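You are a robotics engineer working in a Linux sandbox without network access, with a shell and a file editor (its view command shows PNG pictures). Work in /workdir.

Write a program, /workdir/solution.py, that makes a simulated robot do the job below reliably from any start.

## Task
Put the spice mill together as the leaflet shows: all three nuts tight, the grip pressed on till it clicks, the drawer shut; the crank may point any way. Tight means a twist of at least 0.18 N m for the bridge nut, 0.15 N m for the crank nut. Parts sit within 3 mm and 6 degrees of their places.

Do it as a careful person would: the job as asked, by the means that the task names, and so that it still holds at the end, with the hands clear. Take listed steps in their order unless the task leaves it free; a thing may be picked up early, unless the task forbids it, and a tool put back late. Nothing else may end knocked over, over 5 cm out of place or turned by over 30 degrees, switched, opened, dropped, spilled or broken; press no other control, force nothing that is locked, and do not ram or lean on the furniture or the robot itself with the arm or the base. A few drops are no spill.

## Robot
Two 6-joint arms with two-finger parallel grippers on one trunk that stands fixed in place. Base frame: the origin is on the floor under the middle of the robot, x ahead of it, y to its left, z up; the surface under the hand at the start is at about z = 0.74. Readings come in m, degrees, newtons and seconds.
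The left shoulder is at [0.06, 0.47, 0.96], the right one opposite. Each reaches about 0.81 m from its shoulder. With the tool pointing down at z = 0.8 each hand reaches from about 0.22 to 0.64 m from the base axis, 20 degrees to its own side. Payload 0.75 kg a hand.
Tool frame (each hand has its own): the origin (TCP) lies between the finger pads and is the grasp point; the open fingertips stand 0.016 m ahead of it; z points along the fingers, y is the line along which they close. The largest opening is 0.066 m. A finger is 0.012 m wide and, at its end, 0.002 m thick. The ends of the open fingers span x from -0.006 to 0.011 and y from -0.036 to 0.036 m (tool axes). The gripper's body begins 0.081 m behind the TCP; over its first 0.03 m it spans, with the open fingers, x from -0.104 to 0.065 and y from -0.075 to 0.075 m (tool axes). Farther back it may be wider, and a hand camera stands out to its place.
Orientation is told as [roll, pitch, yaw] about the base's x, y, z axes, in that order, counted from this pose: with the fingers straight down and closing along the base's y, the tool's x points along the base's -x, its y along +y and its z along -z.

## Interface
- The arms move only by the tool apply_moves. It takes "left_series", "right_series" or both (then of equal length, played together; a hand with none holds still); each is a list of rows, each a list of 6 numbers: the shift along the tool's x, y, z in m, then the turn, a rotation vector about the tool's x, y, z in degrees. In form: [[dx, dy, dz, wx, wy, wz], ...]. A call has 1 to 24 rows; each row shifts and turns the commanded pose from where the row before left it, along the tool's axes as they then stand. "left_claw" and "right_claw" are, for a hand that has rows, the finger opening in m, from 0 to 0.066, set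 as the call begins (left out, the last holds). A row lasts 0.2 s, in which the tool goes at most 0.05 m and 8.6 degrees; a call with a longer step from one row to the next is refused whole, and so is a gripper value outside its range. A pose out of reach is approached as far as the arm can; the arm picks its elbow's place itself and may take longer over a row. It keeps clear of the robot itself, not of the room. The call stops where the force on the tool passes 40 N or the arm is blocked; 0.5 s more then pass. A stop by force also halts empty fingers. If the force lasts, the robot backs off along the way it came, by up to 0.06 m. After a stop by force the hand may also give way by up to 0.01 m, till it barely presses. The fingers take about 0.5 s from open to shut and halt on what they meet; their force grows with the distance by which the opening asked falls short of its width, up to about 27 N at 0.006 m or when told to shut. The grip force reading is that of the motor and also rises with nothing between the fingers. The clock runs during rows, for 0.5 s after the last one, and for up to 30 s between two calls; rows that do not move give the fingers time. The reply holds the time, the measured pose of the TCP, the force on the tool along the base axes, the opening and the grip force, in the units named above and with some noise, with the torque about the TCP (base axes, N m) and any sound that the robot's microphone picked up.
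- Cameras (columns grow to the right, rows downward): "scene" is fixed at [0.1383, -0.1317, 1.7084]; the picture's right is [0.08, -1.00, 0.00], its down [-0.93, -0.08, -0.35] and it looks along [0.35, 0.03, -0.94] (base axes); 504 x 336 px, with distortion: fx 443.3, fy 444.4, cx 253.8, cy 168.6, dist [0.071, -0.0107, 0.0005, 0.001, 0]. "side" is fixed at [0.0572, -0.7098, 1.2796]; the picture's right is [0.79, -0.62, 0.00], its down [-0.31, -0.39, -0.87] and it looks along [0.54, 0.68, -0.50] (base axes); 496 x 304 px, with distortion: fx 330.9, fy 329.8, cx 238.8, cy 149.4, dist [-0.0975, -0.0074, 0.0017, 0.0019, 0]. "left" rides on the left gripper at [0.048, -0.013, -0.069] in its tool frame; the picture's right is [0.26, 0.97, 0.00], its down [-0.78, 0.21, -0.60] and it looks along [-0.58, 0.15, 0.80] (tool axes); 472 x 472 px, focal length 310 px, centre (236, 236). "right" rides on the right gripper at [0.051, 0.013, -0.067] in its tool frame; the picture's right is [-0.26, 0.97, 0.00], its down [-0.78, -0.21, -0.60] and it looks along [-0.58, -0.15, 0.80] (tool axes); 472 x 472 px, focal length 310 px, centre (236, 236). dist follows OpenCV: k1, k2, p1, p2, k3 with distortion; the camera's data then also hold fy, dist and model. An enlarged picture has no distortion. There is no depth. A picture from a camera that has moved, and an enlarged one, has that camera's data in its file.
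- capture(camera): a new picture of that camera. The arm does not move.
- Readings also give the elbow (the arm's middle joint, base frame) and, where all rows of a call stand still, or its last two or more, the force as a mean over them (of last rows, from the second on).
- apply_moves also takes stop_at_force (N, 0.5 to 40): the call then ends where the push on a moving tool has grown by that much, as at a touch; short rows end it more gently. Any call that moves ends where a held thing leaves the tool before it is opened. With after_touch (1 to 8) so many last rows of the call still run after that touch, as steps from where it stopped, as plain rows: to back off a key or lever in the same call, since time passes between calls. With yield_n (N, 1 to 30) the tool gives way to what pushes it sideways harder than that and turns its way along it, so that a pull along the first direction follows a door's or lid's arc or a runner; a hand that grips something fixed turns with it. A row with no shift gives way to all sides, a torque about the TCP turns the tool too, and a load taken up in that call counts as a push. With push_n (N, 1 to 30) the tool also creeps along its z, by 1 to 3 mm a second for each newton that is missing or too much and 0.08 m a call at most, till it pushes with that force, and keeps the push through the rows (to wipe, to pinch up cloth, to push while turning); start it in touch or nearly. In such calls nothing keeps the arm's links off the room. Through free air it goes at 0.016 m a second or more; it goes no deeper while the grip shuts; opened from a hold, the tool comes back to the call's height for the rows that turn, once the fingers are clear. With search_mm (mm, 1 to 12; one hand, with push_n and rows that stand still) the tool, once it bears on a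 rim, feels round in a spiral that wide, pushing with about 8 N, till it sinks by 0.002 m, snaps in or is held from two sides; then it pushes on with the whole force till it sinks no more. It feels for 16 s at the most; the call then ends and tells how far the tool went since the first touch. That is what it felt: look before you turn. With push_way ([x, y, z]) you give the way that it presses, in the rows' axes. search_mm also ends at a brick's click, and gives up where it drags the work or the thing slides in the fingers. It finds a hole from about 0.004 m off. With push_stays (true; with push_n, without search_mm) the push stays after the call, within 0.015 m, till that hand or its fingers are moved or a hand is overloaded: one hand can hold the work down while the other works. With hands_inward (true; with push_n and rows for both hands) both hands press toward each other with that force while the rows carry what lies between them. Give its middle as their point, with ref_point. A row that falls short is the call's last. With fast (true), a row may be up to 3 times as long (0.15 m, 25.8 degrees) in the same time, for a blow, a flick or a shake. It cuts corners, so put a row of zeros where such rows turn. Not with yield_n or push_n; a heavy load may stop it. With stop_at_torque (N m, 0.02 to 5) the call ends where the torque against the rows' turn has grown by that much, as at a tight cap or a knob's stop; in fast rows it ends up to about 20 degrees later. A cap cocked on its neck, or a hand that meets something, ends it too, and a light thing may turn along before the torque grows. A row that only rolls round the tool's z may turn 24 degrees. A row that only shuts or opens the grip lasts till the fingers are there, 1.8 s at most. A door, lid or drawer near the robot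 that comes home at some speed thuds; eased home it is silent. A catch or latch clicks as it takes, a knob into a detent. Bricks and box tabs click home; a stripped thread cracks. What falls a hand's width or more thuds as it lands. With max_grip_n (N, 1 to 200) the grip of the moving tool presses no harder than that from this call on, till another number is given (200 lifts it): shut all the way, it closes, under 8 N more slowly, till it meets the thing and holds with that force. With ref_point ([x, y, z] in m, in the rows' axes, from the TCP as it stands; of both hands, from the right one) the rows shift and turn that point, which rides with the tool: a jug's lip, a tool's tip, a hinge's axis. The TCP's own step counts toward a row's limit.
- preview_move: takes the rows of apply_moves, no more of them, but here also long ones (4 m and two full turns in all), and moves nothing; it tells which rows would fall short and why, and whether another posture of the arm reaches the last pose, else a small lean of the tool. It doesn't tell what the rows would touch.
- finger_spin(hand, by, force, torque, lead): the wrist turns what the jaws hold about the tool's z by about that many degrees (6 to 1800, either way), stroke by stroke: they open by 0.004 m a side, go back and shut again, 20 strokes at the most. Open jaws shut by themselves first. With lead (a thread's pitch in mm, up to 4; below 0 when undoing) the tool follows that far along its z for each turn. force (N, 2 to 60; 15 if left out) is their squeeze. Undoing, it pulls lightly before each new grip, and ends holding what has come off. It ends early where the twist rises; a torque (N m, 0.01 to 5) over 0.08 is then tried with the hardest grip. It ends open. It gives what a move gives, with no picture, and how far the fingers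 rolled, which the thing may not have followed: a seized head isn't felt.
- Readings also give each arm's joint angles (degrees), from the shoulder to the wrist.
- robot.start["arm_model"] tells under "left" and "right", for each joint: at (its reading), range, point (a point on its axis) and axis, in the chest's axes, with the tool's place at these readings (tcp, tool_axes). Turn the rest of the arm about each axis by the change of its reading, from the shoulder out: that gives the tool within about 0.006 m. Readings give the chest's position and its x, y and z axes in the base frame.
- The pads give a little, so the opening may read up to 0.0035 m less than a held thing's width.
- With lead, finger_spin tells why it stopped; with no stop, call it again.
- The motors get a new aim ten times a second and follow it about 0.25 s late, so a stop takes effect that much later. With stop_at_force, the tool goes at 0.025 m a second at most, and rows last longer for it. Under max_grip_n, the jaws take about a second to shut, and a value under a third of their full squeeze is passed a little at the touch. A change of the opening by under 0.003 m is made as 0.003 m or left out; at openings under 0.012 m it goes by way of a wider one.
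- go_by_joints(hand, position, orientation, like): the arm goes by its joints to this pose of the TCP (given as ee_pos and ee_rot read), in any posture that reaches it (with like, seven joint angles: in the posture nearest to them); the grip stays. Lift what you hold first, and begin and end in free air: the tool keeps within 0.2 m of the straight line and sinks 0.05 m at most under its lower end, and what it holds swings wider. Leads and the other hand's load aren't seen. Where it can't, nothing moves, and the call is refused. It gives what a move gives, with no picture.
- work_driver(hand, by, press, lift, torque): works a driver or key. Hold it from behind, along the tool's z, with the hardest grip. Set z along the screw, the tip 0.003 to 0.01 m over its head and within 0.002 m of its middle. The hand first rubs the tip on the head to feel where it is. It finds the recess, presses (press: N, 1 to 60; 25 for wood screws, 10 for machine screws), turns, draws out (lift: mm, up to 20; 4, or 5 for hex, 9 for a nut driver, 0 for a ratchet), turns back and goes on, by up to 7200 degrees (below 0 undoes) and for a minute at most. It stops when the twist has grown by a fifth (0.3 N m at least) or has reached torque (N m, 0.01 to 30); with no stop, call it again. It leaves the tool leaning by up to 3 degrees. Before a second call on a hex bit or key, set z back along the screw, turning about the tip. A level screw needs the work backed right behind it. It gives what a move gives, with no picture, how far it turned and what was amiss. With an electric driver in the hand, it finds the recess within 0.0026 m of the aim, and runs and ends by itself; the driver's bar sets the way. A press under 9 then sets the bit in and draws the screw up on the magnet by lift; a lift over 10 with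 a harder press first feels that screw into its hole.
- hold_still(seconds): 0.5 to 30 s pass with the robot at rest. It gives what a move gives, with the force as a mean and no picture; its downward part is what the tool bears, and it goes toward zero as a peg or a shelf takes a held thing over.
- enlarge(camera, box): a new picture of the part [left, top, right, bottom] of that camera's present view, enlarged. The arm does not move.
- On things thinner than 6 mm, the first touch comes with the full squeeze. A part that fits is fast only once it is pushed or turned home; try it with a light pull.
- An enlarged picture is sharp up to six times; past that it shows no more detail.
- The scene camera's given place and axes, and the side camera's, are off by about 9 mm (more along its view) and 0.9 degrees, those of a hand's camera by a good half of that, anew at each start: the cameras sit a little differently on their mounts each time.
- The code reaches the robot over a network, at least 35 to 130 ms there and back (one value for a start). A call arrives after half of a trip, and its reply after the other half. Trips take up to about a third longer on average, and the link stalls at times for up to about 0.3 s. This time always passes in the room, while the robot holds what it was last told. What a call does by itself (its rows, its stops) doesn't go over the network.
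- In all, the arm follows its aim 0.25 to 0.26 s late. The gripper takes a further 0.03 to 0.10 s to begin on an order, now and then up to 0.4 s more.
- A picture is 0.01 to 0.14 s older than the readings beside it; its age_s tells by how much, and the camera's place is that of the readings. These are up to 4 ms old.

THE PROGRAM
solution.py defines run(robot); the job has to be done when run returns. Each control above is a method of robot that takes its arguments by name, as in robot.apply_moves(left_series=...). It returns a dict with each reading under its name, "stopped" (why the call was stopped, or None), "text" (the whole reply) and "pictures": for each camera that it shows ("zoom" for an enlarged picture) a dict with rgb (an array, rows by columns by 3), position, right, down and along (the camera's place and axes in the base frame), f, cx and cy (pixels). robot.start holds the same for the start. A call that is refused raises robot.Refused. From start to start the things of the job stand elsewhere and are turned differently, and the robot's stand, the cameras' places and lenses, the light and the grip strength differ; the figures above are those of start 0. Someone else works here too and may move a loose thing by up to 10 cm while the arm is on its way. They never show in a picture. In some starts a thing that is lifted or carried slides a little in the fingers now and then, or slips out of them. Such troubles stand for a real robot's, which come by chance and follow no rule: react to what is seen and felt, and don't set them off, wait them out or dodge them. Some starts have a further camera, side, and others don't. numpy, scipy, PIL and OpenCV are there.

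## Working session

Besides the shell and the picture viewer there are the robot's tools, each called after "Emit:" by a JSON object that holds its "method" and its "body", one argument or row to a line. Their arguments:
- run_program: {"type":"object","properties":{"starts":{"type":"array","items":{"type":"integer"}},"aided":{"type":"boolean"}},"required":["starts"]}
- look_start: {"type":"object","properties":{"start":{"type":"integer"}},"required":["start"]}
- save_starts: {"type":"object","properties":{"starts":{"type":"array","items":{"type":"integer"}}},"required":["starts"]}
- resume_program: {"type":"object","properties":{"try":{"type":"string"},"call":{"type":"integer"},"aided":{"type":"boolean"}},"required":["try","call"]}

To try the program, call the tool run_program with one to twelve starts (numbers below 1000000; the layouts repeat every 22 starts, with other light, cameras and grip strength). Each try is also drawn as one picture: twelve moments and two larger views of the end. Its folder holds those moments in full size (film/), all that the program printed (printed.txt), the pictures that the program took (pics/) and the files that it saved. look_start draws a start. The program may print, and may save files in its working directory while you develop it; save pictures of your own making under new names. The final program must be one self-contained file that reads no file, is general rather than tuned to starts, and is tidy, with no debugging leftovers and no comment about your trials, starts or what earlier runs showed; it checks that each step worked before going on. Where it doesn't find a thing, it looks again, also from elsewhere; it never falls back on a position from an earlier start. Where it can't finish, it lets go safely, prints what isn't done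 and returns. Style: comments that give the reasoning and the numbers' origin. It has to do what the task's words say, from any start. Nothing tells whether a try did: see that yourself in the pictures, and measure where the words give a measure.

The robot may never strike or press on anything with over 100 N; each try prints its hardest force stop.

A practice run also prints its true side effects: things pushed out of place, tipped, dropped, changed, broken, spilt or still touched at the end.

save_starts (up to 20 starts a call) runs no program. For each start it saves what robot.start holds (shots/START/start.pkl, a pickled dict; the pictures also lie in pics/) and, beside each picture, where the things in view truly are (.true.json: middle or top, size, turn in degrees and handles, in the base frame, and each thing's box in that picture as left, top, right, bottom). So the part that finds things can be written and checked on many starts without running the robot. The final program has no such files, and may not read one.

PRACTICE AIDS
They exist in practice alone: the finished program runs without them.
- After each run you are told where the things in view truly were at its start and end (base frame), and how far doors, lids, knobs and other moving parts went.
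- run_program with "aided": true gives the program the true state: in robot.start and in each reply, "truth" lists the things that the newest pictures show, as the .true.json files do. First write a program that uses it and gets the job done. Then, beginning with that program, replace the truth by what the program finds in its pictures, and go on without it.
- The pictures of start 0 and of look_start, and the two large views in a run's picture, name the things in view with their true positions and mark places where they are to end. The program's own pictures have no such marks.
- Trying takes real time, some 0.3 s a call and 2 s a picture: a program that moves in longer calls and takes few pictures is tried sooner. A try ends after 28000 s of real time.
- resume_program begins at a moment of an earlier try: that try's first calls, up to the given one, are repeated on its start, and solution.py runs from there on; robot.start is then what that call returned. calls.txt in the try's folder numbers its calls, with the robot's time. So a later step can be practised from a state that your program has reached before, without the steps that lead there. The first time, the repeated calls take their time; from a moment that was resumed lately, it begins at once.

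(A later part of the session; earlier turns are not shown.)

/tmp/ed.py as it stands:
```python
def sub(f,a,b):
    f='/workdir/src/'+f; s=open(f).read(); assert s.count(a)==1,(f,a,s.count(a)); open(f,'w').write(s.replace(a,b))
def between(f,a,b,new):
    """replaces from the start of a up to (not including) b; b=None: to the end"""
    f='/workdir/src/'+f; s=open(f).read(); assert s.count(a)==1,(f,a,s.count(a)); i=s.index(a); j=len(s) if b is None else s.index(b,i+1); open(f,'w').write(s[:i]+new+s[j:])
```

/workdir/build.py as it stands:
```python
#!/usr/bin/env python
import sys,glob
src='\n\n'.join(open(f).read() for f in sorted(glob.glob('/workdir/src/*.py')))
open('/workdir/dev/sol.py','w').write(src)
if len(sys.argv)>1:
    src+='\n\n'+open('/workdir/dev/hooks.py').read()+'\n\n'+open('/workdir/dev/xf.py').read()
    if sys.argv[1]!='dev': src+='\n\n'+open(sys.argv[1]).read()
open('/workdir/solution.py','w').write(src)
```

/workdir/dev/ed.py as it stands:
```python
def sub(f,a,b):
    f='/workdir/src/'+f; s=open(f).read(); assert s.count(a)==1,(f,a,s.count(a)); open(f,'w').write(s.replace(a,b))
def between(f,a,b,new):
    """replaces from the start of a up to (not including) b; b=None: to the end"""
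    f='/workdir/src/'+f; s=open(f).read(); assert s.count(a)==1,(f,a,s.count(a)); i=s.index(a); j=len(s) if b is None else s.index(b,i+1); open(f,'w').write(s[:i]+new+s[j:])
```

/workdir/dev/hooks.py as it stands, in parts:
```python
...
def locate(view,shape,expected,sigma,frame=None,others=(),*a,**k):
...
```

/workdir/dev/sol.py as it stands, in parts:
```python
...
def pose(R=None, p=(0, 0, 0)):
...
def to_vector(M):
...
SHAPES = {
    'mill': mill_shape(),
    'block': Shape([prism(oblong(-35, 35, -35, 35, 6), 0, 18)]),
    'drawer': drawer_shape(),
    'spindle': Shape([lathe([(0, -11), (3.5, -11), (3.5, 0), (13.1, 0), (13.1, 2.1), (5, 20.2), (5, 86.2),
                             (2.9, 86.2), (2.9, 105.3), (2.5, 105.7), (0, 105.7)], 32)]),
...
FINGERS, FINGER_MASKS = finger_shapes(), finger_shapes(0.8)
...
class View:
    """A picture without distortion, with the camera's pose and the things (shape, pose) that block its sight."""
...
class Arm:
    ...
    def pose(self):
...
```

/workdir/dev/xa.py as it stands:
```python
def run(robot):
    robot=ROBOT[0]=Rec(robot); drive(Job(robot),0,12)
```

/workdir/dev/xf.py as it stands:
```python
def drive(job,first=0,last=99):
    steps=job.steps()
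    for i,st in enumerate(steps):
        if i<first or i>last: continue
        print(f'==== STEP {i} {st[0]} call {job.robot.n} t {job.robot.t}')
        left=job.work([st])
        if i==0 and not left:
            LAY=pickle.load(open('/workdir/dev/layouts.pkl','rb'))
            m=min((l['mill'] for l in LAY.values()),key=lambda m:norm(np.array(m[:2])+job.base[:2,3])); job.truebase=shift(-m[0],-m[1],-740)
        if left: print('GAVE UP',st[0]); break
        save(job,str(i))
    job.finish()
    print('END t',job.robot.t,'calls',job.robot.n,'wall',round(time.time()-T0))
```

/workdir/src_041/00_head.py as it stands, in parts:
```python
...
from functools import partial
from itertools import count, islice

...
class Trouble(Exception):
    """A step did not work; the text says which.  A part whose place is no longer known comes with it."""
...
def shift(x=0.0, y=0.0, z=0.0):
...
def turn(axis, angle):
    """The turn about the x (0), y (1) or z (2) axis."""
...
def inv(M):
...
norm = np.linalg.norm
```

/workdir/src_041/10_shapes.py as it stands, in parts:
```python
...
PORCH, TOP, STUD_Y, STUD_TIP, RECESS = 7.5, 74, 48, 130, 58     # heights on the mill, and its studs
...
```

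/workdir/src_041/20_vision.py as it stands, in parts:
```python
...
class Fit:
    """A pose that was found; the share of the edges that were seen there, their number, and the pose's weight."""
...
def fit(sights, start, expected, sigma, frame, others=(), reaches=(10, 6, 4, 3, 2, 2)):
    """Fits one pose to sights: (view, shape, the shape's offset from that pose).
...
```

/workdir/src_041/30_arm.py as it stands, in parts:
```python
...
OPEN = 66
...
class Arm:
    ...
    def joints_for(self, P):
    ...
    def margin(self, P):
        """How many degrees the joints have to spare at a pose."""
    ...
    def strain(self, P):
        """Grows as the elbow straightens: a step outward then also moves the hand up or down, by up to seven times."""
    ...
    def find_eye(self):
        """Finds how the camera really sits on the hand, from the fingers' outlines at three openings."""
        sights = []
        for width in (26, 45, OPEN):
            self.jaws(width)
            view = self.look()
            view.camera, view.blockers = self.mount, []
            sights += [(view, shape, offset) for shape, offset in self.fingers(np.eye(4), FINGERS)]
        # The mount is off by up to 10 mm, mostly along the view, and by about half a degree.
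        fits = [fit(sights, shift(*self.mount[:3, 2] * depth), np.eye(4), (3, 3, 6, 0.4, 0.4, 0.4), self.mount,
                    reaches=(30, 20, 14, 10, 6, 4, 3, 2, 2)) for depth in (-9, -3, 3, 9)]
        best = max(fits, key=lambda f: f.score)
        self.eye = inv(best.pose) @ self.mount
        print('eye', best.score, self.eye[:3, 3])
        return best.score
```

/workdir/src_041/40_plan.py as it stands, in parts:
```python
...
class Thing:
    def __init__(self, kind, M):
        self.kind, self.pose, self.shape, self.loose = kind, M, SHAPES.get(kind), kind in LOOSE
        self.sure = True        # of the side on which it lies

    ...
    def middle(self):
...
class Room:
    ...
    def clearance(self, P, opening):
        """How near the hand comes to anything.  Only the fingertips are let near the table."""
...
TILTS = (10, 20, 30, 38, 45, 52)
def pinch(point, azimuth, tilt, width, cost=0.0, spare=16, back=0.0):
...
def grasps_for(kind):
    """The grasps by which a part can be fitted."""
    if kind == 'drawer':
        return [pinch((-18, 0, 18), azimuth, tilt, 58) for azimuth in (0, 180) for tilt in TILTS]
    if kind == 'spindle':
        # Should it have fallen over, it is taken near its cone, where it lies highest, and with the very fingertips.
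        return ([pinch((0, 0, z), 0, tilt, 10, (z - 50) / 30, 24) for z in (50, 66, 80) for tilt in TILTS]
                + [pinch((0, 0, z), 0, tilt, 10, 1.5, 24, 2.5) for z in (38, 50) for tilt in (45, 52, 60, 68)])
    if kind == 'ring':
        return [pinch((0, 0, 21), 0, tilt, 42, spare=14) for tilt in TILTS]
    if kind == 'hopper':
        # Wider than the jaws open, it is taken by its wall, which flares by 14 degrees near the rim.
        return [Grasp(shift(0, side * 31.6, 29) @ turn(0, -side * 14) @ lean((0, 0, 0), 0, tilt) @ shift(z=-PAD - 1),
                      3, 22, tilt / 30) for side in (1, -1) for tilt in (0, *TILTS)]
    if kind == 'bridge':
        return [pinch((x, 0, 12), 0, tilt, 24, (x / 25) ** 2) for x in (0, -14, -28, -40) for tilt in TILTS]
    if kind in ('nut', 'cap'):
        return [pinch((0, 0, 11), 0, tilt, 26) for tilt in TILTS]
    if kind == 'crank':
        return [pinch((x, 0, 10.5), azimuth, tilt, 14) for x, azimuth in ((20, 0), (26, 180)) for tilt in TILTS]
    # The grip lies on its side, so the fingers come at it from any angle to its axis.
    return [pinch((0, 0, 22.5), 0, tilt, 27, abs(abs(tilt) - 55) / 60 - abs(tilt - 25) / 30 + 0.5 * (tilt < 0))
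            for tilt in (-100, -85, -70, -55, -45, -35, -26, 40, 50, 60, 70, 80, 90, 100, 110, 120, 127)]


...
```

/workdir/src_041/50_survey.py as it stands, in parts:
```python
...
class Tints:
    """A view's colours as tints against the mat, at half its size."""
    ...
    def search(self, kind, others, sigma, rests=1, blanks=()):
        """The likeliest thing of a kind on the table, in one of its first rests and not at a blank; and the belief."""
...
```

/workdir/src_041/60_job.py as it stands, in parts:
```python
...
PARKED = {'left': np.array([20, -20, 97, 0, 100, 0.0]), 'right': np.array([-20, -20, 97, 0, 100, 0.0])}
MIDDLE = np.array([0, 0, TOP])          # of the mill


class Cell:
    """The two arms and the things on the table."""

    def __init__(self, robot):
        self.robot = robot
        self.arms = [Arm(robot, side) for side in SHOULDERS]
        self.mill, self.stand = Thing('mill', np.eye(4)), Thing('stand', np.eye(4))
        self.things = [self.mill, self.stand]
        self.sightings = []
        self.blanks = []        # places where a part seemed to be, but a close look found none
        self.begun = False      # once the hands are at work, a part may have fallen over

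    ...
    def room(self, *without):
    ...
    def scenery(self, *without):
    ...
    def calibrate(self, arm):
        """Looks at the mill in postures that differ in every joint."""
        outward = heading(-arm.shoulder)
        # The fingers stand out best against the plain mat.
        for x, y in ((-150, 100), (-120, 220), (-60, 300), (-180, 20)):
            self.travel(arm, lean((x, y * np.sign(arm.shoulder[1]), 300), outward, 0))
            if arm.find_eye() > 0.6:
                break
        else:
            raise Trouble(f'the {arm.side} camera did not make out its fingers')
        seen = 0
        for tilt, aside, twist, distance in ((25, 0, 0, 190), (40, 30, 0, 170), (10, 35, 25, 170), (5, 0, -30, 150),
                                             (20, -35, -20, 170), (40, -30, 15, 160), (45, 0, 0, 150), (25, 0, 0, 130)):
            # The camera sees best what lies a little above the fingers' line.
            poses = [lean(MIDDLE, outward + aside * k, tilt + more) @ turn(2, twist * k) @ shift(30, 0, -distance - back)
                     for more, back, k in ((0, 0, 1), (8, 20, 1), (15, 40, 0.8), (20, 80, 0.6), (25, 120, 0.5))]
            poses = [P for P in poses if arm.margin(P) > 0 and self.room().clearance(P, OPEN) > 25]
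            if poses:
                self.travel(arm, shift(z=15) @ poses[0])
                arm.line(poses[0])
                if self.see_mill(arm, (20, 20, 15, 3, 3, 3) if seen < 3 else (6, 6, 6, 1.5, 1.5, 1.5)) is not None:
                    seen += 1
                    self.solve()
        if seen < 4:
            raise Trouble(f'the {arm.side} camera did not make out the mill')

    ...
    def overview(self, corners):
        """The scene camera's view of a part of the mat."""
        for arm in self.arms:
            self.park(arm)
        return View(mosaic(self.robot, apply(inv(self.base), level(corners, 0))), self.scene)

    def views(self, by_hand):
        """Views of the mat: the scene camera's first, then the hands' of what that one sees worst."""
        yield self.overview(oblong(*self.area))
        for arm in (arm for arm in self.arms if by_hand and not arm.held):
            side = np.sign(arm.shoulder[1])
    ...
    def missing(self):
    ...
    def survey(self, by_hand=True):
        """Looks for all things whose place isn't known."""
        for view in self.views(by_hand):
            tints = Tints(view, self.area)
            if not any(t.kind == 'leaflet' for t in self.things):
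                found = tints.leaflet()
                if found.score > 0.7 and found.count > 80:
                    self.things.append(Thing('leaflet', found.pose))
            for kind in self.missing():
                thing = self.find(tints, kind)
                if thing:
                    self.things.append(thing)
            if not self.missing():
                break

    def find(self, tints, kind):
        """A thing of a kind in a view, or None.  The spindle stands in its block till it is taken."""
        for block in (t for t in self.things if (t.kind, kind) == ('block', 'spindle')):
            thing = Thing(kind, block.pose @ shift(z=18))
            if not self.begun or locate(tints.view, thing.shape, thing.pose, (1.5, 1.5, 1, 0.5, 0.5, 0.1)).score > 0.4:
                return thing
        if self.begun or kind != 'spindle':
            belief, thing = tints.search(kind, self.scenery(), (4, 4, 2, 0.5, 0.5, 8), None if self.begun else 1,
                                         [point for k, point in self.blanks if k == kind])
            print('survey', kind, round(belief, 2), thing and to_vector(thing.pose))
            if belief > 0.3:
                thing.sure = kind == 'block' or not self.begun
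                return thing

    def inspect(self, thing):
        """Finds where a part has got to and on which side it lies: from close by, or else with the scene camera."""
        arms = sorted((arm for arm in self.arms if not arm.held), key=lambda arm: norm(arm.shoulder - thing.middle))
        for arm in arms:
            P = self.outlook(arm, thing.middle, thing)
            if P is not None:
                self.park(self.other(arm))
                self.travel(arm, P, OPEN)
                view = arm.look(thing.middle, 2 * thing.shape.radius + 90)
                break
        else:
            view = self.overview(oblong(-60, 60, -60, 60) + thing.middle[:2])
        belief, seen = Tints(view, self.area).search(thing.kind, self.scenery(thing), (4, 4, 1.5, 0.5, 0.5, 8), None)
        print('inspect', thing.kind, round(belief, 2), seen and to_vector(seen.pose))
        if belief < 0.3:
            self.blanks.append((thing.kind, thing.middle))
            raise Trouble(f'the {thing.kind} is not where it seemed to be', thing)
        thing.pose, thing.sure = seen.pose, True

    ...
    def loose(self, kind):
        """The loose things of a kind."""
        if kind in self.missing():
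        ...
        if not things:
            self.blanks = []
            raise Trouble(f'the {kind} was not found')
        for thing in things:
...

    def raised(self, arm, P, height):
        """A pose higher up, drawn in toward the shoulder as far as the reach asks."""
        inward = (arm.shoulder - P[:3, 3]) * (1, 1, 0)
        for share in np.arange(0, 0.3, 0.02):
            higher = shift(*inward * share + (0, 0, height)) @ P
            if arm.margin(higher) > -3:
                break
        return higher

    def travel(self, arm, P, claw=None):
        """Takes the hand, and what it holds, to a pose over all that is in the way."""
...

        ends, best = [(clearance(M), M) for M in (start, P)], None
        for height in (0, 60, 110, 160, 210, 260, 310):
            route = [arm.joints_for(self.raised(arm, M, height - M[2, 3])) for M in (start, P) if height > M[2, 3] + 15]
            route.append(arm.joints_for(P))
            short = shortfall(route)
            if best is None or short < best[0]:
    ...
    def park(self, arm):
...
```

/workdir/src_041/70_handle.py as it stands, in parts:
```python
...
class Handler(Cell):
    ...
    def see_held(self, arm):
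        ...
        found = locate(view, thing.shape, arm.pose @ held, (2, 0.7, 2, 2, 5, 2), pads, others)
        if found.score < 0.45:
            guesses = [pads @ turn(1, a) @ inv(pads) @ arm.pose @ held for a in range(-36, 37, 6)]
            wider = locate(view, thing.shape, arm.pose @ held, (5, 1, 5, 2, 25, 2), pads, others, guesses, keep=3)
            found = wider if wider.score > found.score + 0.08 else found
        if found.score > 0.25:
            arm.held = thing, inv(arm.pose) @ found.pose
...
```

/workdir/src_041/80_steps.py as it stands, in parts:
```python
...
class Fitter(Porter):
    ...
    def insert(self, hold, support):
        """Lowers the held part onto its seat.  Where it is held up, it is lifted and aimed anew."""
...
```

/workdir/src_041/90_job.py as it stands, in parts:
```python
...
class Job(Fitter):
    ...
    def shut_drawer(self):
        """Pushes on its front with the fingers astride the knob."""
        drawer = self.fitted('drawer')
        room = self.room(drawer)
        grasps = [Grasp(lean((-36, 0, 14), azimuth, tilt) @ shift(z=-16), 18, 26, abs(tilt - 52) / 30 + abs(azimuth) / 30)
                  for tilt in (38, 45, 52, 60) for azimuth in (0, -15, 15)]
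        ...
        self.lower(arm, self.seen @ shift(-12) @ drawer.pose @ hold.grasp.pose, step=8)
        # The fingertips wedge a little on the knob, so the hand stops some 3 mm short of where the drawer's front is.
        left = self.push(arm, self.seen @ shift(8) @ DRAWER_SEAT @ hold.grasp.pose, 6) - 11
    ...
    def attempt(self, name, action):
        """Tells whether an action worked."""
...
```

```bash
cd /workdir; cat > dev/e42.py <<'EOF'
import sys
sys.path.insert(0,'/workdir/dev')
from ed import *
sub('00_head.py','from itertools import count, islice','from itertools import count, islice, product')
between('30_arm.py',"        # The mount is off by up to 10 mm","        self.eye = inv(best.pose)",
'''        # The mount can be off by 15 mm, mostly along the view, and by about half a degree; a fit draws in from 4 mm.
        starts = sorted(product(range(-15, 16, 5), range(-15, 16, 5), range(-18, 19, 6)),
                        key=lambda offset: norm(np.multiply(offset, (1, 1, 0.6))))
        best = Fit(np.eye(4), 0, 0, None)
        for offset in starts[:120]:
            found = fit(sights, shift(*self.mount[:3, :3] @ offset), np.eye(4), (5, 5, 7, 0.4, 0.4, 0.4), self.mount,
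                        reaches=(30, 20, 14, 10, 6, 4, 3, 2, 2))
            best = max(best, found, key=lambda f: f.score)
            if best.score > 0.78:
                break
''')
between('60_job.py',"    def raised(self","    def travel(",
'''    def raised(self, arm, P, height):
        """A pose higher up, drawn in toward the shoulder till the elbow is well bent."""
        inward = (arm.shoulder - P[:3, 3]) * (1, 1, 0)
        for share in np.arange(0, 0.3, 0.02):
            higher = shift(*inward * share + (0, 0, height)) @ P
            if arm.margin(higher) > -3 and arm.joints_for(higher)[2] > BENT:
                break
        return higher

''')
sub('60_job.py',"MIDDLE = np.array([0, 0, TOP])          # of the mill\n",
'''MIDDLE = np.array([0, 0, TOP])          # of the mill
# What the arm lags by turns with the tool, so a long swing can end 25 mm too far out.  An elbow bent by this much
# has 35 mm to spare.
BENT = 50
''')
sub('60_job.py','''            route = [arm.joints_for(self.raised(arm, M, height - M[2, 3])) for M in (start, P) if height > M[2, 3] + 15]
            route.append(arm.joints_for(P))
''','''            stops = [self.raised(arm, M, max(height - M[2, 3], 15)) for M in (start, P)
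                     if height > M[2, 3] + 15 or (M is P and stretched)]
            route = [arm.joints_for(M) for M in (*stops, P)]
''')
sub('60_job.py','''        ends, best = [(clearance(M), M) for M in (start, P)], None
''','''        ends, best = [(clearance(M), M) for M in (start, P)], None
        stretched = arm.joints_for(P)[2] < BENT and abs(arm.joints_for(P) - arm.joints).max() > 15
''')
sub('60_job.py',"poses = [P for P in poses if arm.margin(P) > 0 and self.room().clearance(P, OPEN) > 25]",
 "poses = [P for P in poses if arm.margin(P) > 0 and arm.strain(P) < 0.8 and self.room().clearance(P, OPEN) > 25]")
sub('60_job.py','''            if not self.missing():
                break

''','''            if not self.missing():
                return
        self.blanks = []        # the close look may have been the wrong one

''')
sub('60_job.py','''            self.blanks = []
            raise Trouble(f'the {kind} was not found')''','''            raise Trouble(f'the {kind} was not found')''')
sub('60_job.py',"thing.sure = kind == 'block' or not self.begun","thing.sure = kind == 'block' or (belief > 0.5 and not self.begun)")
sub('60_job.py',"belief, seen = Tints(view, self.area).search(thing.kind, self.scenery(thing), (4, 4, 1.5, 0.5, 0.5, 8), None)",
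"""belief, seen = Tints(view, self.area).search(thing.kind, self.scenery(thing), (4, 4, 1.5, 0.5, 0.5, 8),
                                                     None if self.begun else 1)""")
sub('40_plan.py',"self.sure = True        # of the side on which it lies","self.sure = True        # that it is there, and of the side on which it lies")
sub('90_job.py','''            self.park(arm)
        if self.missing():
            self.survey()

    def start_drawer''','''            self.park(arm)
        for thing in [t for t in self.things if not t.sure]:
            self.attempt(f'make out the {thing.kind}', partial(self.inspect, thing))
        if self.missing():
            self.survey()

    def start_drawer''')
sub('40_plan.py',"        return [pinch((x, 0, 10.5), azimuth, tilt, 14) for x, azimuth in ((20, 0), (26, 180)) for tilt in TILTS]",
'''        # Taken by its arm, it turns in the fingers as soon as the hub touches anything.
        return [pinch((x, 0, 10.5), azimuth, tilt, 14 if x else 22, 1.5 if x else 0)
                for x, azimuth in ((0, 0), (0, 180), (20, 0), (26, 180)) for tilt in TILTS]''')
between('70_handle.py',"        if found.score < 0.45:\n            guesses","        if found.score > 0.25:",
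'''        if found.score < 0.8:
            guesses = [pads @ turn(1, a) @ inv(pads) @ arm.pose @ held for a in range(-36, 37, 4)]
            wider = locate(view, thing.shape, arm.pose @ held, (5, 1, 5, 2, 25, 2), pads, others, guesses, keep=3)
            found = wider if wider.score > found.score + 0.08 else found
''')
sub('90_job.py','''        """Pushes on its front with the fingers astride the knob."""''',
'''        """Pushes on its front with the fingers wide astride the knob: they slide 7 mm aside, and must not hook it."""''')
sub('90_job.py',"@ shift(z=-16), 18, 26, abs","@ shift(z=-16), 34, 42, abs")
sub('90_job.py',"# The fingertips wedge a little on the knob, so the hand stops some 3 mm short of where the drawer's front is.",
"# The aim lies 8 mm beyond shut, and the corners of the tilted fingertips stand 3 mm ahead of their middle.")
EOF
python dev/e42.py; grep -h "^survey" runs/03[67]_*/printed.txt runs/041_*/printed.txt | awk '{print $2, $3}' | sort | awk '{a[$1]=a[$1]" "$2} END {for (k in a) print k, a[k]}'; grep -n "LEFT crank" runs/041_start26/printed.txt runs/041_start14/printed.txt | cut -c1-140; cat dev/hooks.py | head -80
```

```text
spindle  0.52
cap  0.78 0.78 0.78 0.84 0.84 0.84 0.84 0.84 0.84 0.84 0.84 0.84 0.86 0.86 0.86 0.87 0.88 0.88 0.89 0.92 0.96
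nut  0.0 0.0 0.01 0.01 0.11 0.12 0.12 0.12 0.16 0.16 0.17 0.31 0.51 0.7 0.71 0.74 0.75 0.75 0.75 0.75 0.75 0.76 0.76 0.77 0.77 0.77 0.77 0.77 0.77 0.77 0.77 0.77 0.78 0.78 0.78 0.78 0.78 0.79 0.79 0.79 0.8 0.8 0.8 0.8 0.8 0.8 0.8 0.81 0.81 0.81 0.81 0.81 0.81 0.83 0.83 0.83 0.88 0.89
hopper  0.45 0.81 0.81 0.82 0.84 0.85 0.85 0.85 0.85 0.85 0.86 0.86 0.86 0.86 0.86 0.87 0.87 0.87 0.87 0.88 0.88 0.89 0.89 0.92
block  0.84 0.84 0.84 0.85 0.85 0.85 0.85 0.85 0.86 0.91 0.91 0.92 0.94 0.94 0.96 0.97 0.97 0.97 0.97 0.97 0.97 0.97 0.97 0.97 0.98
ring  0.76 0.78 0.79 0.81 0.81 0.81 0.81 0.81 0.81 0.82 0.82 0.82 0.82 0.82 0.82 0.82 0.82 0.84 0.85 0.85 0.86
drawer  0.48 0.54 0.55 0.56 0.81 0.81 0.81 0.81 0.81 0.82 0.82 0.82 0.82 0.82 0.82 0.82 0.82 0.83 0.84 0.84 0.86
crank  0.69 0.71 0.73 0.74 0.76 0.76 0.87 0.88 0.89 0.9 0.91 0.91 0.92 0.96 0.96 0.96 0.96 0.96 0.96 0.96 0.97
bridge  0.32 0.33 0.33 0.33 0.33 0.33 0.34 0.4 0.74 0.74 0.74 0.82 0.82 0.83 0.84 0.85 0.88 0.88 0.9 0.91 0.94
grip  0.88 0.88 0.88 0.89 0.89 0.89 0.89 0.89 0.94 1.0 1.0 1.0 1.0 1.0 1.0 1.0 1.0 1.0 1.0 1.0 1.0 1.0 1.0
runs/041_start26/printed.txt:454:  LEFT crank 19.5 16.3 [ 0.44  0.14 16.31 -0.15 -0.19  0.81]
runs/041_start26/printed.txt:476:  LEFT crank 19.5 12.8 [ 0.42 -0.36 12.82 -1.18 -0.37  0.43]
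runs/041_start26/printed.txt:498:  LEFT crank 19.5 13.3 [ 0.   -0.06 13.32 -0.44 -0.19 -0.28]
runs/041_start26/printed.txt:525:  LEFT crank 19.5 12.8 [ 0.83 -0.84 12.84 -0.27 -0.09  0.5 ]
runs/041_start26/printed.txt:549:  LEFT crank 19.5 11.1 [-0.17 -0.09 11.08 -0.24 -0.58  0.15]
runs/041_start26/printed.txt:573:  LEFT crank 19.5 10.7 [ 0.9  -0.11 10.69 -0.42 -0.    0.16]
runs/041_start26/printed.txt:585:  LEFT crank 19.5 9.4 [ 0.48  0.46  9.39 -0.98 -0.3   0.28]
runs/041_start26/printed.txt:605:  LEFT crank 19.5 11.8 [-0.08  0.01 11.78 -0.76 -0.38 -0.06]
runs/041_start26/printed.txt:633:  LEFT crank 19.5 18.9 [ 1.16 -0.22 18.87 -0.59 -0.36  0.35]
runs/041_start26/printed.txt:647:  LEFT crank 19.5 -0.3 [-0.14  0.64 -0.29  0.63  0.5   0.12]
runs/041_start14/printed.txt:411:  LEFT crank 19.5 18.2 [ 0.24 -0.29 18.16 -0.11  0.03 -0.06]
runs/041_start14/printed.txt:426:  LEFT crank 19.5 18.5 [-0.08 -0.44 18.54 -0.47 -0.14  0.33]
runs/041_start14/printed.txt:444:  LEFT crank 19.5 1.2 [-0.36 -1.4   1.17 -0.42 -0.22  0.04]
# ======== dev hooks ========
import pickle, os, sys, json, time
np.set_printoptions(precision=2,suppress=True,linewidth=200)
NAMES={'spice drawer':'drawer','burr spindle':'spindle','ring burr':'ring','copper hopper':'hopper','mill bridge':'bridge','mill crank':'crank','bridge nut':'nut','crank nut':'cap','crank grip':'grip','spindle block':'block'}
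class Rec:
    """counts calls, keeps a log of the moves"""
    def __init__(s,robot,n=0): s.r=robot; s.start=robot.start; s.Refused=robot.Refused; s.n=n; s.t=0; s.log=open('moves.txt','w')
    def __getattr__(s,name):
        f=getattr(s.r,name)
        def g(**k):
            r=f(**k); s.n+=1; s.t=r.get('t',s.t); s.text=r.get('text','')
            if name not in('capture','enlarge'):
                for side in ('left','right'):
                    if side+'_series' in k or k.get('hand')==side or name=='hold_still':
                        rows=np.array(k.get(side+'_series',[[0]*6])); 
                        print(s.n,r['t'],name[:5],side[0],len(rows),(rows.sum(0)*[1e3,1e3,1e3,1,1,1]).round(1),{a:b for a,b in k.items() if 'series' not in a},'->',r[side+'_ee_pos'],r[side+'_ee_rot'],'F',r[side+'_ft_force'],'T',r[side+'_wrist_torque'],'w',r[side+'_gripper_width'],r[side+'_grasp_force'],extra(r),file=s.log,flush=True)
                if extra(r): print('   !',s.n,str(extra(r))[:150])
            return r
        return g
def extra(r): return {k:v for k,v in r.items() if not k.startswith(('left_','right_','chest')) and k not in('t','text','pictures','truth') and v and 'allow' not in k and 'so far' not in k} or ''
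ROBOT=[None]; NPIC=[0]
def dbg(view,items,tag):
    sc=2 if view.size.max()<600 else 1
    im=cv2.resize(view.rgb[:,:,::-1],None,fx=sc,fy=sc,interpolation=cv2.INTER_CUBIC)
    for shape,M,oth in items:
        P,n=view.outline(shape,M,oth,4)
        if len(P)==0: continue
        u=view.pixels(P); off,w=view.nearest_edges(u,n,2)
        for p,o,k in zip(u,off,w): cv2.circle(im,tuple(np.int32(((p+0.5)*sc-0.5)*8)),7,(0,255,0) if abs(o)<1 and k>0.3 else (255,0,255),-1,cv2.LINE_AA,3)
    cv2.imwrite(f'd{ROBOT[0].n:04d}_{tag}.jpg',im)
KIND={id(s):k for k,s in SHAPES.items()}
_locate=locate
def locate(view,shape,expected,sigma,frame=None,others=(),*a,**k):
    f=_locate(view,shape,expected,sigma,frame,others,*a,**k); tag=KIND.get(id(shape),'x')
    dbg(view,[(shape,f.pose,others)],tag)
    c=shift(*shape.middle) if tag=='mill' else np.eye(4)
    print(f'   see {ROBOT[0].n} {tag} {f.score:.2f} n{f.count} d',gap(expected@c,f.pose@c))
    pickle.dump(dict(rgb=view.rgb,f=view.f,centre=view.centre,camera=view.camera,blockers=[(KIND.get(id(s),'finger%d'%(s is FINGER_MASKS[1])),M) for s,M in view.blockers],expected=expected,found=f.pose,sigma=sigma,frame=frame,others=[(KIND.get(id(s)),M) for s,M in others]),open(f'v{ROBOT[0].n:04d}_{tag}.pkl','wb'))
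    return f
def snap(arm,tag,at=None,size=None):
    v=arm.look(at,size); cv2.imwrite(f's{ROBOT[0].n:04d}_{tag}.jpg',v.rgb[:,:,::-1]); return v
def scene_snap(cell,tag,at=(0,0,100),half=130,cam='scene'):
    lens=cell.robot.start['pictures'][cam] if cam in cell.robot.start['pictures'] else cell.lenses[cam]
    v=View(lens,cell.arms[0].base@camera_pose(lens)); u=v.pixels(np.array(at,float)); h=half*v.f/norm(v.camera[:3,3]-at)
    r=cell.robot.enlarge(camera=cam,box=[int(x) for x in (u[0]-h*1.3,u[1]-h,u[0]+h*1.3,u[1]+h)])
    cv2.imwrite(f's{ROBOT[0].n:04d}_{tag}.jpg',r['pictures']['zoom']['rgb'][:,:,::-1]); return r
def truth(cell,*kinds,near=1e9):
    r=cell.robot.capture(camera='scene'); t=r.get('truth') or []; t=t['things'] if isinstance(t,dict) else t
    for x in t:
        p=apply(cell.truebase,np.array(x['centre'])*1e3)
        if NAMES.get(x['name']) in kinds and norm(p[:2])<near: print('   TRUTH',x['name'],p,'yaw',x['yaw'],{k:v for k,v in x.items() if k not in('name','centre','size','yaw','box','foot_top_z') and v})
class Pk(pickle.Pickler):
    def persistent_id(s,o):
        if isinstance(o,Rec): return 'robot'
        if isinstance(o,Shape): return KIND.get(id(o))
    def reducer_override(s,o):
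        if isinstance(o,type) and globals().get(o.__name__) is o: return (str,('CLS:'+o.__name__,))
        return NotImplemented
def state(o,memo):
    if isinstance(o,Rec): return ('@robot',)
    if isinstance(o,Shape): return ('@shape',KIND.get(id(o)))
    if type(o).__name__ in globals() and hasattr(o,'__dict__'):
        if id(o) not in memo: memo[id(o)]=d={'@cls':type(o).__name__}; d.update({k:state(v,memo) for k,v in o.__dict__.items()})
        return memo[id(o)]
    if type(o) in(list,tuple): return type(o)(state(v,memo) for v in o)
    if type(o) is dict: return {k:state(v,memo) for k,v in o.items()}
    return o
def unstate(o,robot,memo):
    if type(o) is tuple and o and isinstance(o[0],str) and o[0]=='@robot': return robot
    if type(o) is tuple and o and isinstance(o[0],str) and o[0]=='@shape': return SHAPES.get(o[1])
    if type(o) is dict and '@cls' in o:
        if id(o) not in memo:
            c=globals()['Job' if o['@cls']=='Cell' and 'Job' in globals() else o['@cls']]; memo[id(o)]=x=c.__new__(c); x.__dict__.update({k:unstate(v,robot,memo) for k,v in o.items() if k!='@cls'})
        return memo[id(o)]
    if type(o) in(list,tuple): return type(o)(unstate(v,robot,memo) for v in o)
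    if type(o) is dict: return {k:unstate(v,robot,memo) for k,v in o.items()}
    return o
def save(cell,tag):
    cell.arms[0].take(cell.robot.hold_still(seconds=0.5))
    pickle.dump((cell.robot.n,state(cell,{}),cell.robot.start),open(f'ck_{tag}.pkl','wb')); print(f'CHECKPOINT {tag} call {cell.robot.n} t {cell.robot.t} wall {time.time()-T0:.0f}')
```

```bash
cd /workdir; ./build.py dev/xa.py; cat dev/xf.py | head -40; cat > dev/sh0.py <<'EOF'
import glob,pickle,sys
from sol import *
np.set_printoptions(precision=1,suppress=True,linewidth=200)
def load(f):
    d=pickle.load(open(f,'rb'))
    v=View.__new__(View)
    pic=dict(rgb=d['rgb'],f=d['f'],cx=d['centre'][0],cy=d['centre'][1])
    v=View(pic,d['camera'],[(FINGER_MASKS[int(k[-1])],M) for k,M in d['blockers']])
    assert abs(v.centre-d['centre']).max()<1e-6,(v.centre,d['centre'])
    return d,v
for run in sys.argv[1:]:
  for f in sorted(glob.glob(f'/workdir/runs/{run}/v*.pkl')):
    kind=f.split('_')[-1][:-4]
    if kind=='mill': continue
    d=pickle.load(open(f,'rb'))
    if tuple(d['sigma'])!=(2,0.7,2,2,5,2): continue
    d,v=load(f)
    oth=[(SHAPES[k],M) for k,M in d['others']]
    pads=d['frame']; E=d['expected']; sh=SHAPES[kind]
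    a=locate(v,sh,E,d['sigma'],pads,oth)
    g=[pads@turn(1,x)@inv(pads)@E for x in range(-36,37,4)]
    b=locate(v,sh,E,(5,1,5,2,25,2),pads,oth,g,keep=3)
    dd=to_vector(inv(pads)@b.pose@inv(a.pose)@pads)
    print(run[-2:],f[-18:-4].split('/')[-1],f'{a.score:.2f} {b.score:.2f} n{a.count}',to_vector(inv(pads)@a.pose@inv(E)@pads),dd,'<<<' if b.score>a.score+0.03 else '')
EOF
cd dev; python sh0.py 041_start26 041_start14 041_start25 2>&1 | awk '/<<</ || /crank/' | cut -c1-130
```

```text
def drive(job,first=0,last=99):
    steps=job.steps()
    for i,st in enumerate(steps):
        if i<first or i>last: continue
        print(f'==== STEP {i} {st[0]} call {job.robot.n} t {job.robot.t}')
        left=job.work([st])
        if i==0 and not left:
            LAY=pickle.load(open('/workdir/dev/layouts.pkl','rb'))
            m=min((l['mill'] for l in LAY.values()),key=lambda m:norm(np.array(m[:2])+job.base[:2,3])); job.truebase=shift(-m[0],-m[1],-740)
        if left: print('GAVE UP',st[0]); break
        save(job,str(i))
    job.finish()
    print('END t',job.robot.t,'calls',job.robot.n,'wall',round(time.time()-T0))
```

```bash
cd /workdir/dev; ls ../runs/041_start26 | grep -c pkl; python - <<'EOF'
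import pickle,glob
for f in sorted(glob.glob('/workdir/runs/041_start26/v*crank.pkl'))[:5]:
    d=pickle.load(open(f,'rb')); print(f,d['sigma'])
EOF
ls ../runs/041_start26 | sed 's/[0-9]//g' | sort | uniq -c; python sh0.py 041_start26 2>&1 | tail -5
```

```text
211
/workdir/runs/041_start26/v0787_crank.pkl (6, 6, 1.5, 0.5, 0.5, 6)
/workdir/runs/041_start26/v0789_crank.pkl (1.5, 1.5, 1.5, 0.5, 0.5, 1.5)
/workdir/runs/041_start26/v0802_crank.pkl (2, 0.7, 2, 2, 5, 2)
/workdir/runs/041_start26/v0809_crank.pkl (2, 0.7, 2, 2, 5, 2)
/workdir/runs/041_start26/v0823_crank.pkl (2, 0.7, 2, 2, 5, 2)
      1 calls.txt
     13 ck_.pkl
      8 d_bridge.jpg
     19 d_cap.jpg
     22 d_crank.jpg
      7 d_drawer.jpg
      5 d_grip.jpg
      5 d_hopper.jpg
     82 d_mill.jpg
     29 d_nut.jpg
      5 d_ring.jpg
     16 d_spindle.jpg
      1 film
      1 film.png
      1 moves.txt
      1 pics
      1 printed.txt
      1 solution.py
      8 v_bridge.pkl
     19 v_cap.pkl
     22 v_crank.pkl
      7 v_drawer.pkl
      5 v_grip.pkl
      5 v_hopper.pkl
     82 v_mill.pkl
     29 v_nut.pkl
      5 v_ring.pkl
     16 v_spindle.pkl
        ~~~~^^^
  File "/workdir/dev/sh0.py", line 9, in load
    assert abs(v.centre-d['centre']).max()<1e-6,(v.centre,d['centre'])
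           ^^^^^^^^^^^^^^^^^^^^^^^^^^^^^^^^^^^^
AssertionError: (array([214.3, 254. ]), array([214.8, 254.5]))
```

```bash
cd /workdir/dev; sed -i "s/cx=d\['centre'\]\[0\],cy=d\['centre'\]\[1\]/cx=d['centre'][0]+0.5,cy=d['centre'][1]+0.5/" sh0.py; time python sh0.py 041_start26 041_start14 041_start25 > /tmp/sh0.txt 2>&1; wc -l /tmp/sh0.txt; awk '/<<</ || /crank/' /tmp/sh0.txt | cut -c1-130
```

```text
92 /tmp/sh0.txt
26 v0255_spindle 0.73 0.80 n164 [-1.2 -0.  -1.   0.   1.1 -0.2] [ 1.2  0.   0.9 -0.2 -0.9 -0. ] <<<
26 v0802_crank 0.78 0.78 n204 [ 0.4 -1.  -0.4  0.1 -0.1 -0.6] [-0. -0.  0.  0. -0.  0.] 
26 v0809_crank 0.83 0.83 n201 [ 0.1 -0.  -0.  -0.1 -0.1  0.1] [ 0. -0. -0. -0.  0.  0.] 
26 v0823_crank 0.59 0.78 n204 [ 2.8  0.4  1.9 -0.1 -1.2 -0.7] [-2.6 -0.4 -2.6  0.2 -4.8  0.5] <<<
26 v0854_crank 0.61 0.69 n197 [-0.1  0.   0.4  0.  -0.9  0. ] [-1.7 -0.2 -2.   0.1 -3.2  0.3] <<<
26 v0880_crank 0.61 0.68 n198 [ 0.2 -0.   0.2 -0.1  0.1  0.1] [-1.9 -0.2 -2.   0.1 -3.5  0.3] <<<
26 v0923_crank 0.61 0.77 n196 [-0.   0.1  0.3  0.2 -0.4 -0.3] [-2.3 -0.5 -3.4 -0.2 -5.6  0.8] <<<
26 v0946_crank 0.65 0.75 n186 [ 0.4 -0.   0.6 -0.1 -2.9  0.1] [-2.  -0.3 -3.4 -0.1 -4.1  0.4] <<<
26 v0972_crank 0.60 0.78 n188 [ 1.4  0.   0.  -0.1 -0.1  0. ] [-3.1 -0.4 -4.   0.1 -5.9  0.4] <<<
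26 v0991_crank 0.63 0.75 n187 [-0.8 -0.1 -1.1 -0.1 -2.   0.2] [-2.2 -0.3 -3.   0.  -4.4  0.3] <<<
26 v1023_crank 0.60 0.92 n182 [-0.  -0.1 -0.1 -0.  -0.4  0.1] [-2.9 -0.4 -3.7  0.1 -5.9  0.6] <<<
26 v1056_crank 0.69 0.68 n208 [-0.2 -0.2  0.   0.4  0.1 -0.6] [ 0. -0. -0. -0. -0.  0.] 
26 v1063_crank 0.73 0.79 n204 [ 0.7 -0.  -1.1 -0.3  0.4  0.1] [ 0.1  0.   0.3 -0.1 -0.5  0.2] <<<
26 v1079_crank 0.85 0.85 n194 [ 0.1  0.   0.3 -0.1 -0.6  0.2] [-0. -0.  0. -0. -0.  0.] 
14 v0116_drawer 0.45 0.86 n524 [2.8 0.5 1.9 0.5 1.3 0.4] [-2.8 -0.5 -0.  -0.6  2.7 -0.3] <<<
14 v0251_spindle 0.72 0.78 n144 [ 3.2 -0.   3.6 -0.3 -0.4  0.1] [ 1.4 -0.   2.  -0.3 -1.8 -0. ] <<<
14 v0712_crank 0.66 0.69 n204 [ 0.1  0.9 -0.5  0.5 -0.  -0.6] [ 0.2  0.   0.  -1.2  1.5  0.1] <<<
14 v0718_crank 0.73 0.73 n205 [ 0.1  0.   0.1  0.2  0.  -0. ] [ 0. -0.  0. -0. -0.  0.] 
14 v0739_crank 0.66 0.68 n203 [-0.3  0.1 -0.2  0.6  2.9 -0.3] [ 0.1  0.1  0.7 -2.7  1.3  0.7] 
14 v0759_crank 0.68 0.68 n200 [-0.1  0.  -0.2  0.5  1.8 -0.2] [ 0.  -0.   0.  -0.1  0.   0. ] 
25 v1143_crank 0.83 0.84 n209 [-0.1  0.6 -0.6  0.4  0.1 -0.4] [-0.  0. -0. -0. -0. -0.] 
25 v1149_crank 0.76 0.76 n211 [ 0.1  0.  -0.1 -0.   0.   0.1] [ 0. -0. -0.  0. -0.  0.] 
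real	0m13.737s
user	0m15.639s
sys	0m0.132s
```

```bash
cd /workdir; cat > dev/e43.py <<'EOF'
import sys
sys.path.insert(0,'/workdir/dev')
from ed import *
between('70_handle.py',"        if found.score < 0.8:\n            guesses","        if found.score > 0.25:",
'''        guesses = [pads @ turn(1, a) @ inv(pads) @ arm.pose @ held for a in range(-36, 37, 4)]
        wider = locate(view, thing.shape, arm.pose @ held, (5, 1, 5, 2, 25, 2), pads, others, guesses, keep=3)
        found = wider if wider.score > found.score + 0.06 else found
''')
EOF
python dev/e43.py; ./build.py dev/xa.py; cd dev; time timeout 500 python pl0.py 6 0 1 10 2>&1 | grep -iE "crank|layout|inf|Trouble|Error" | cut -c1-170
```

```text
real	1m12.934s
user	2m23.034s
sys	0m0.086s
```

```bash
cd /workdir/dev; cat pl0.py | head -50; timeout 500 python pl0.py 10 2>&1 | cut -c1-250
```

```text
from off import *
import io,contextlib,time
class Stop(Exception): pass
class Dry(Job):
    def travel(s,*a,**k): raise Stop()
    def park(s,arm): raise Stop()
    def insert(s,*a): raise Stop()
    def clear(s,*a): raise Stop()
    def inspect(s,t,*a): t.sure=True
    def survey(s,*a): pass
    def find_crank(s,*a): pass
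    def pick(s,thing,hold):
        thing.pose=hold.pose; hold.arm.held=thing,inv(hold.grasp.pose); hold.arm.hold=hold; hold.arm.width=hold.grasp.width
        s.line+=f' {thing.kind[:3]}:{hold.arm.side[0].upper()}{180-slant(hold.grasp.pose):.0f}:{hold.cost:.1f}'
    def set_down(s,hold):
        t=hold.arm.held[0]; t.pose=hold.pose; hold.arm.held=None; s.line+=f'>({t.middle[0]:.0f},{t.middle[1]:.0f})'
        if abs(slant(hold.pose)-RESTS[t.kind][0][0])>1:
            s.line+=f'~{slant(hold.pose):.0f}'; r=min(RESTS[t.kind],key=lambda r:abs(slant(resting(t.kind,*r))-slant(hold.pose))); t.pose=shift(*t.middle[:2])@turn(2,heading(hold.pose[:2,1])-90)@resting(t.kind,*r)
    def shove(s,t,hold,way,exp):
        s.line+=f' PUSH {t.kind}{hold.arm.side[0].upper()}{180-slant(hold.pose):.0f}:{hold.cost:.1f}({t.middle[0]:.0f},{t.middle[1]:.0f})'; t.pose=exp; s.line+=f'>({t.middle[0]:.0f},{t.middle[1]:.0f})'
    def fetch(s,kind,leave):
        s.h=h=super().fetch(kind,leave); s.line+=f',{h.cost:.1f}'+(f'/{h.stroke}' if h.stroke else ''); return h
def dry(i,prep=None,steps=range(1,13)):
    c=cell_for(i,Dry); c.line=f'{i:2d} '; t0=time.time(); nuts=list(NUT_SEATS)
    if prep: prep(c)
    for n,(name,step) in enumerate(c.steps()):
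        if n in (9,) or n not in steps: continue
        try:
            with contextlib.redirect_stdout(io.StringIO()): step()
        except Trouble as e:
            c.line+=' XX '+str(e); kind=[0,'drawer',0,'spindle','ring','hopper','bridge','nut','nut',0,'crank','cap','grip'][n]; t=[t for t in c.things if t.kind==kind and t.loose][0]; h=None
        except Stop as e:
            if n==2: continue
            h=c.h; t=h.arm.held[0]; h.arm.held=None
        t.loose=False; t.pose=nuts.pop(0) if t.kind=='nut' else CAP_SEAT if t.kind=='cap' else SEAT.get(t.kind) if t.kind in SEAT else h.pose if h else CRANK_SEAT@turn(2,165)
        if t.kind=='crank': c.team=h.team if h else c.teamwork(t.pose); c.line+=f'@{heading(t.pose[:2,0]):.0f}'
        c.line+='|'
    print(c.line,f'{time.time()-t0:.0f}s',flush=True)
if __name__=='__main__':
    from multiprocessing import Pool
    Pool(2).map(dry,list(map(int,sys.argv[1:])) or range(20),1)
10  rin:R20:0.0>(-240,50) dra:L20:0.4>(-165,0) dra:R30:0.4,0.9| PUSH bridgeR25:0.1(76,-211)>(73,-202) spi:L45:0.4,0.6| rin:R45:0.6,1.3| hop:L40:1.0,0.9| bri:R52:2.4,2.2| nut:L45:0.6,2.1/84| nut:R38:0.5,1.8/96| cra:R38:0.7,1.4@-120| cap:R20:0.5>(-265,
```

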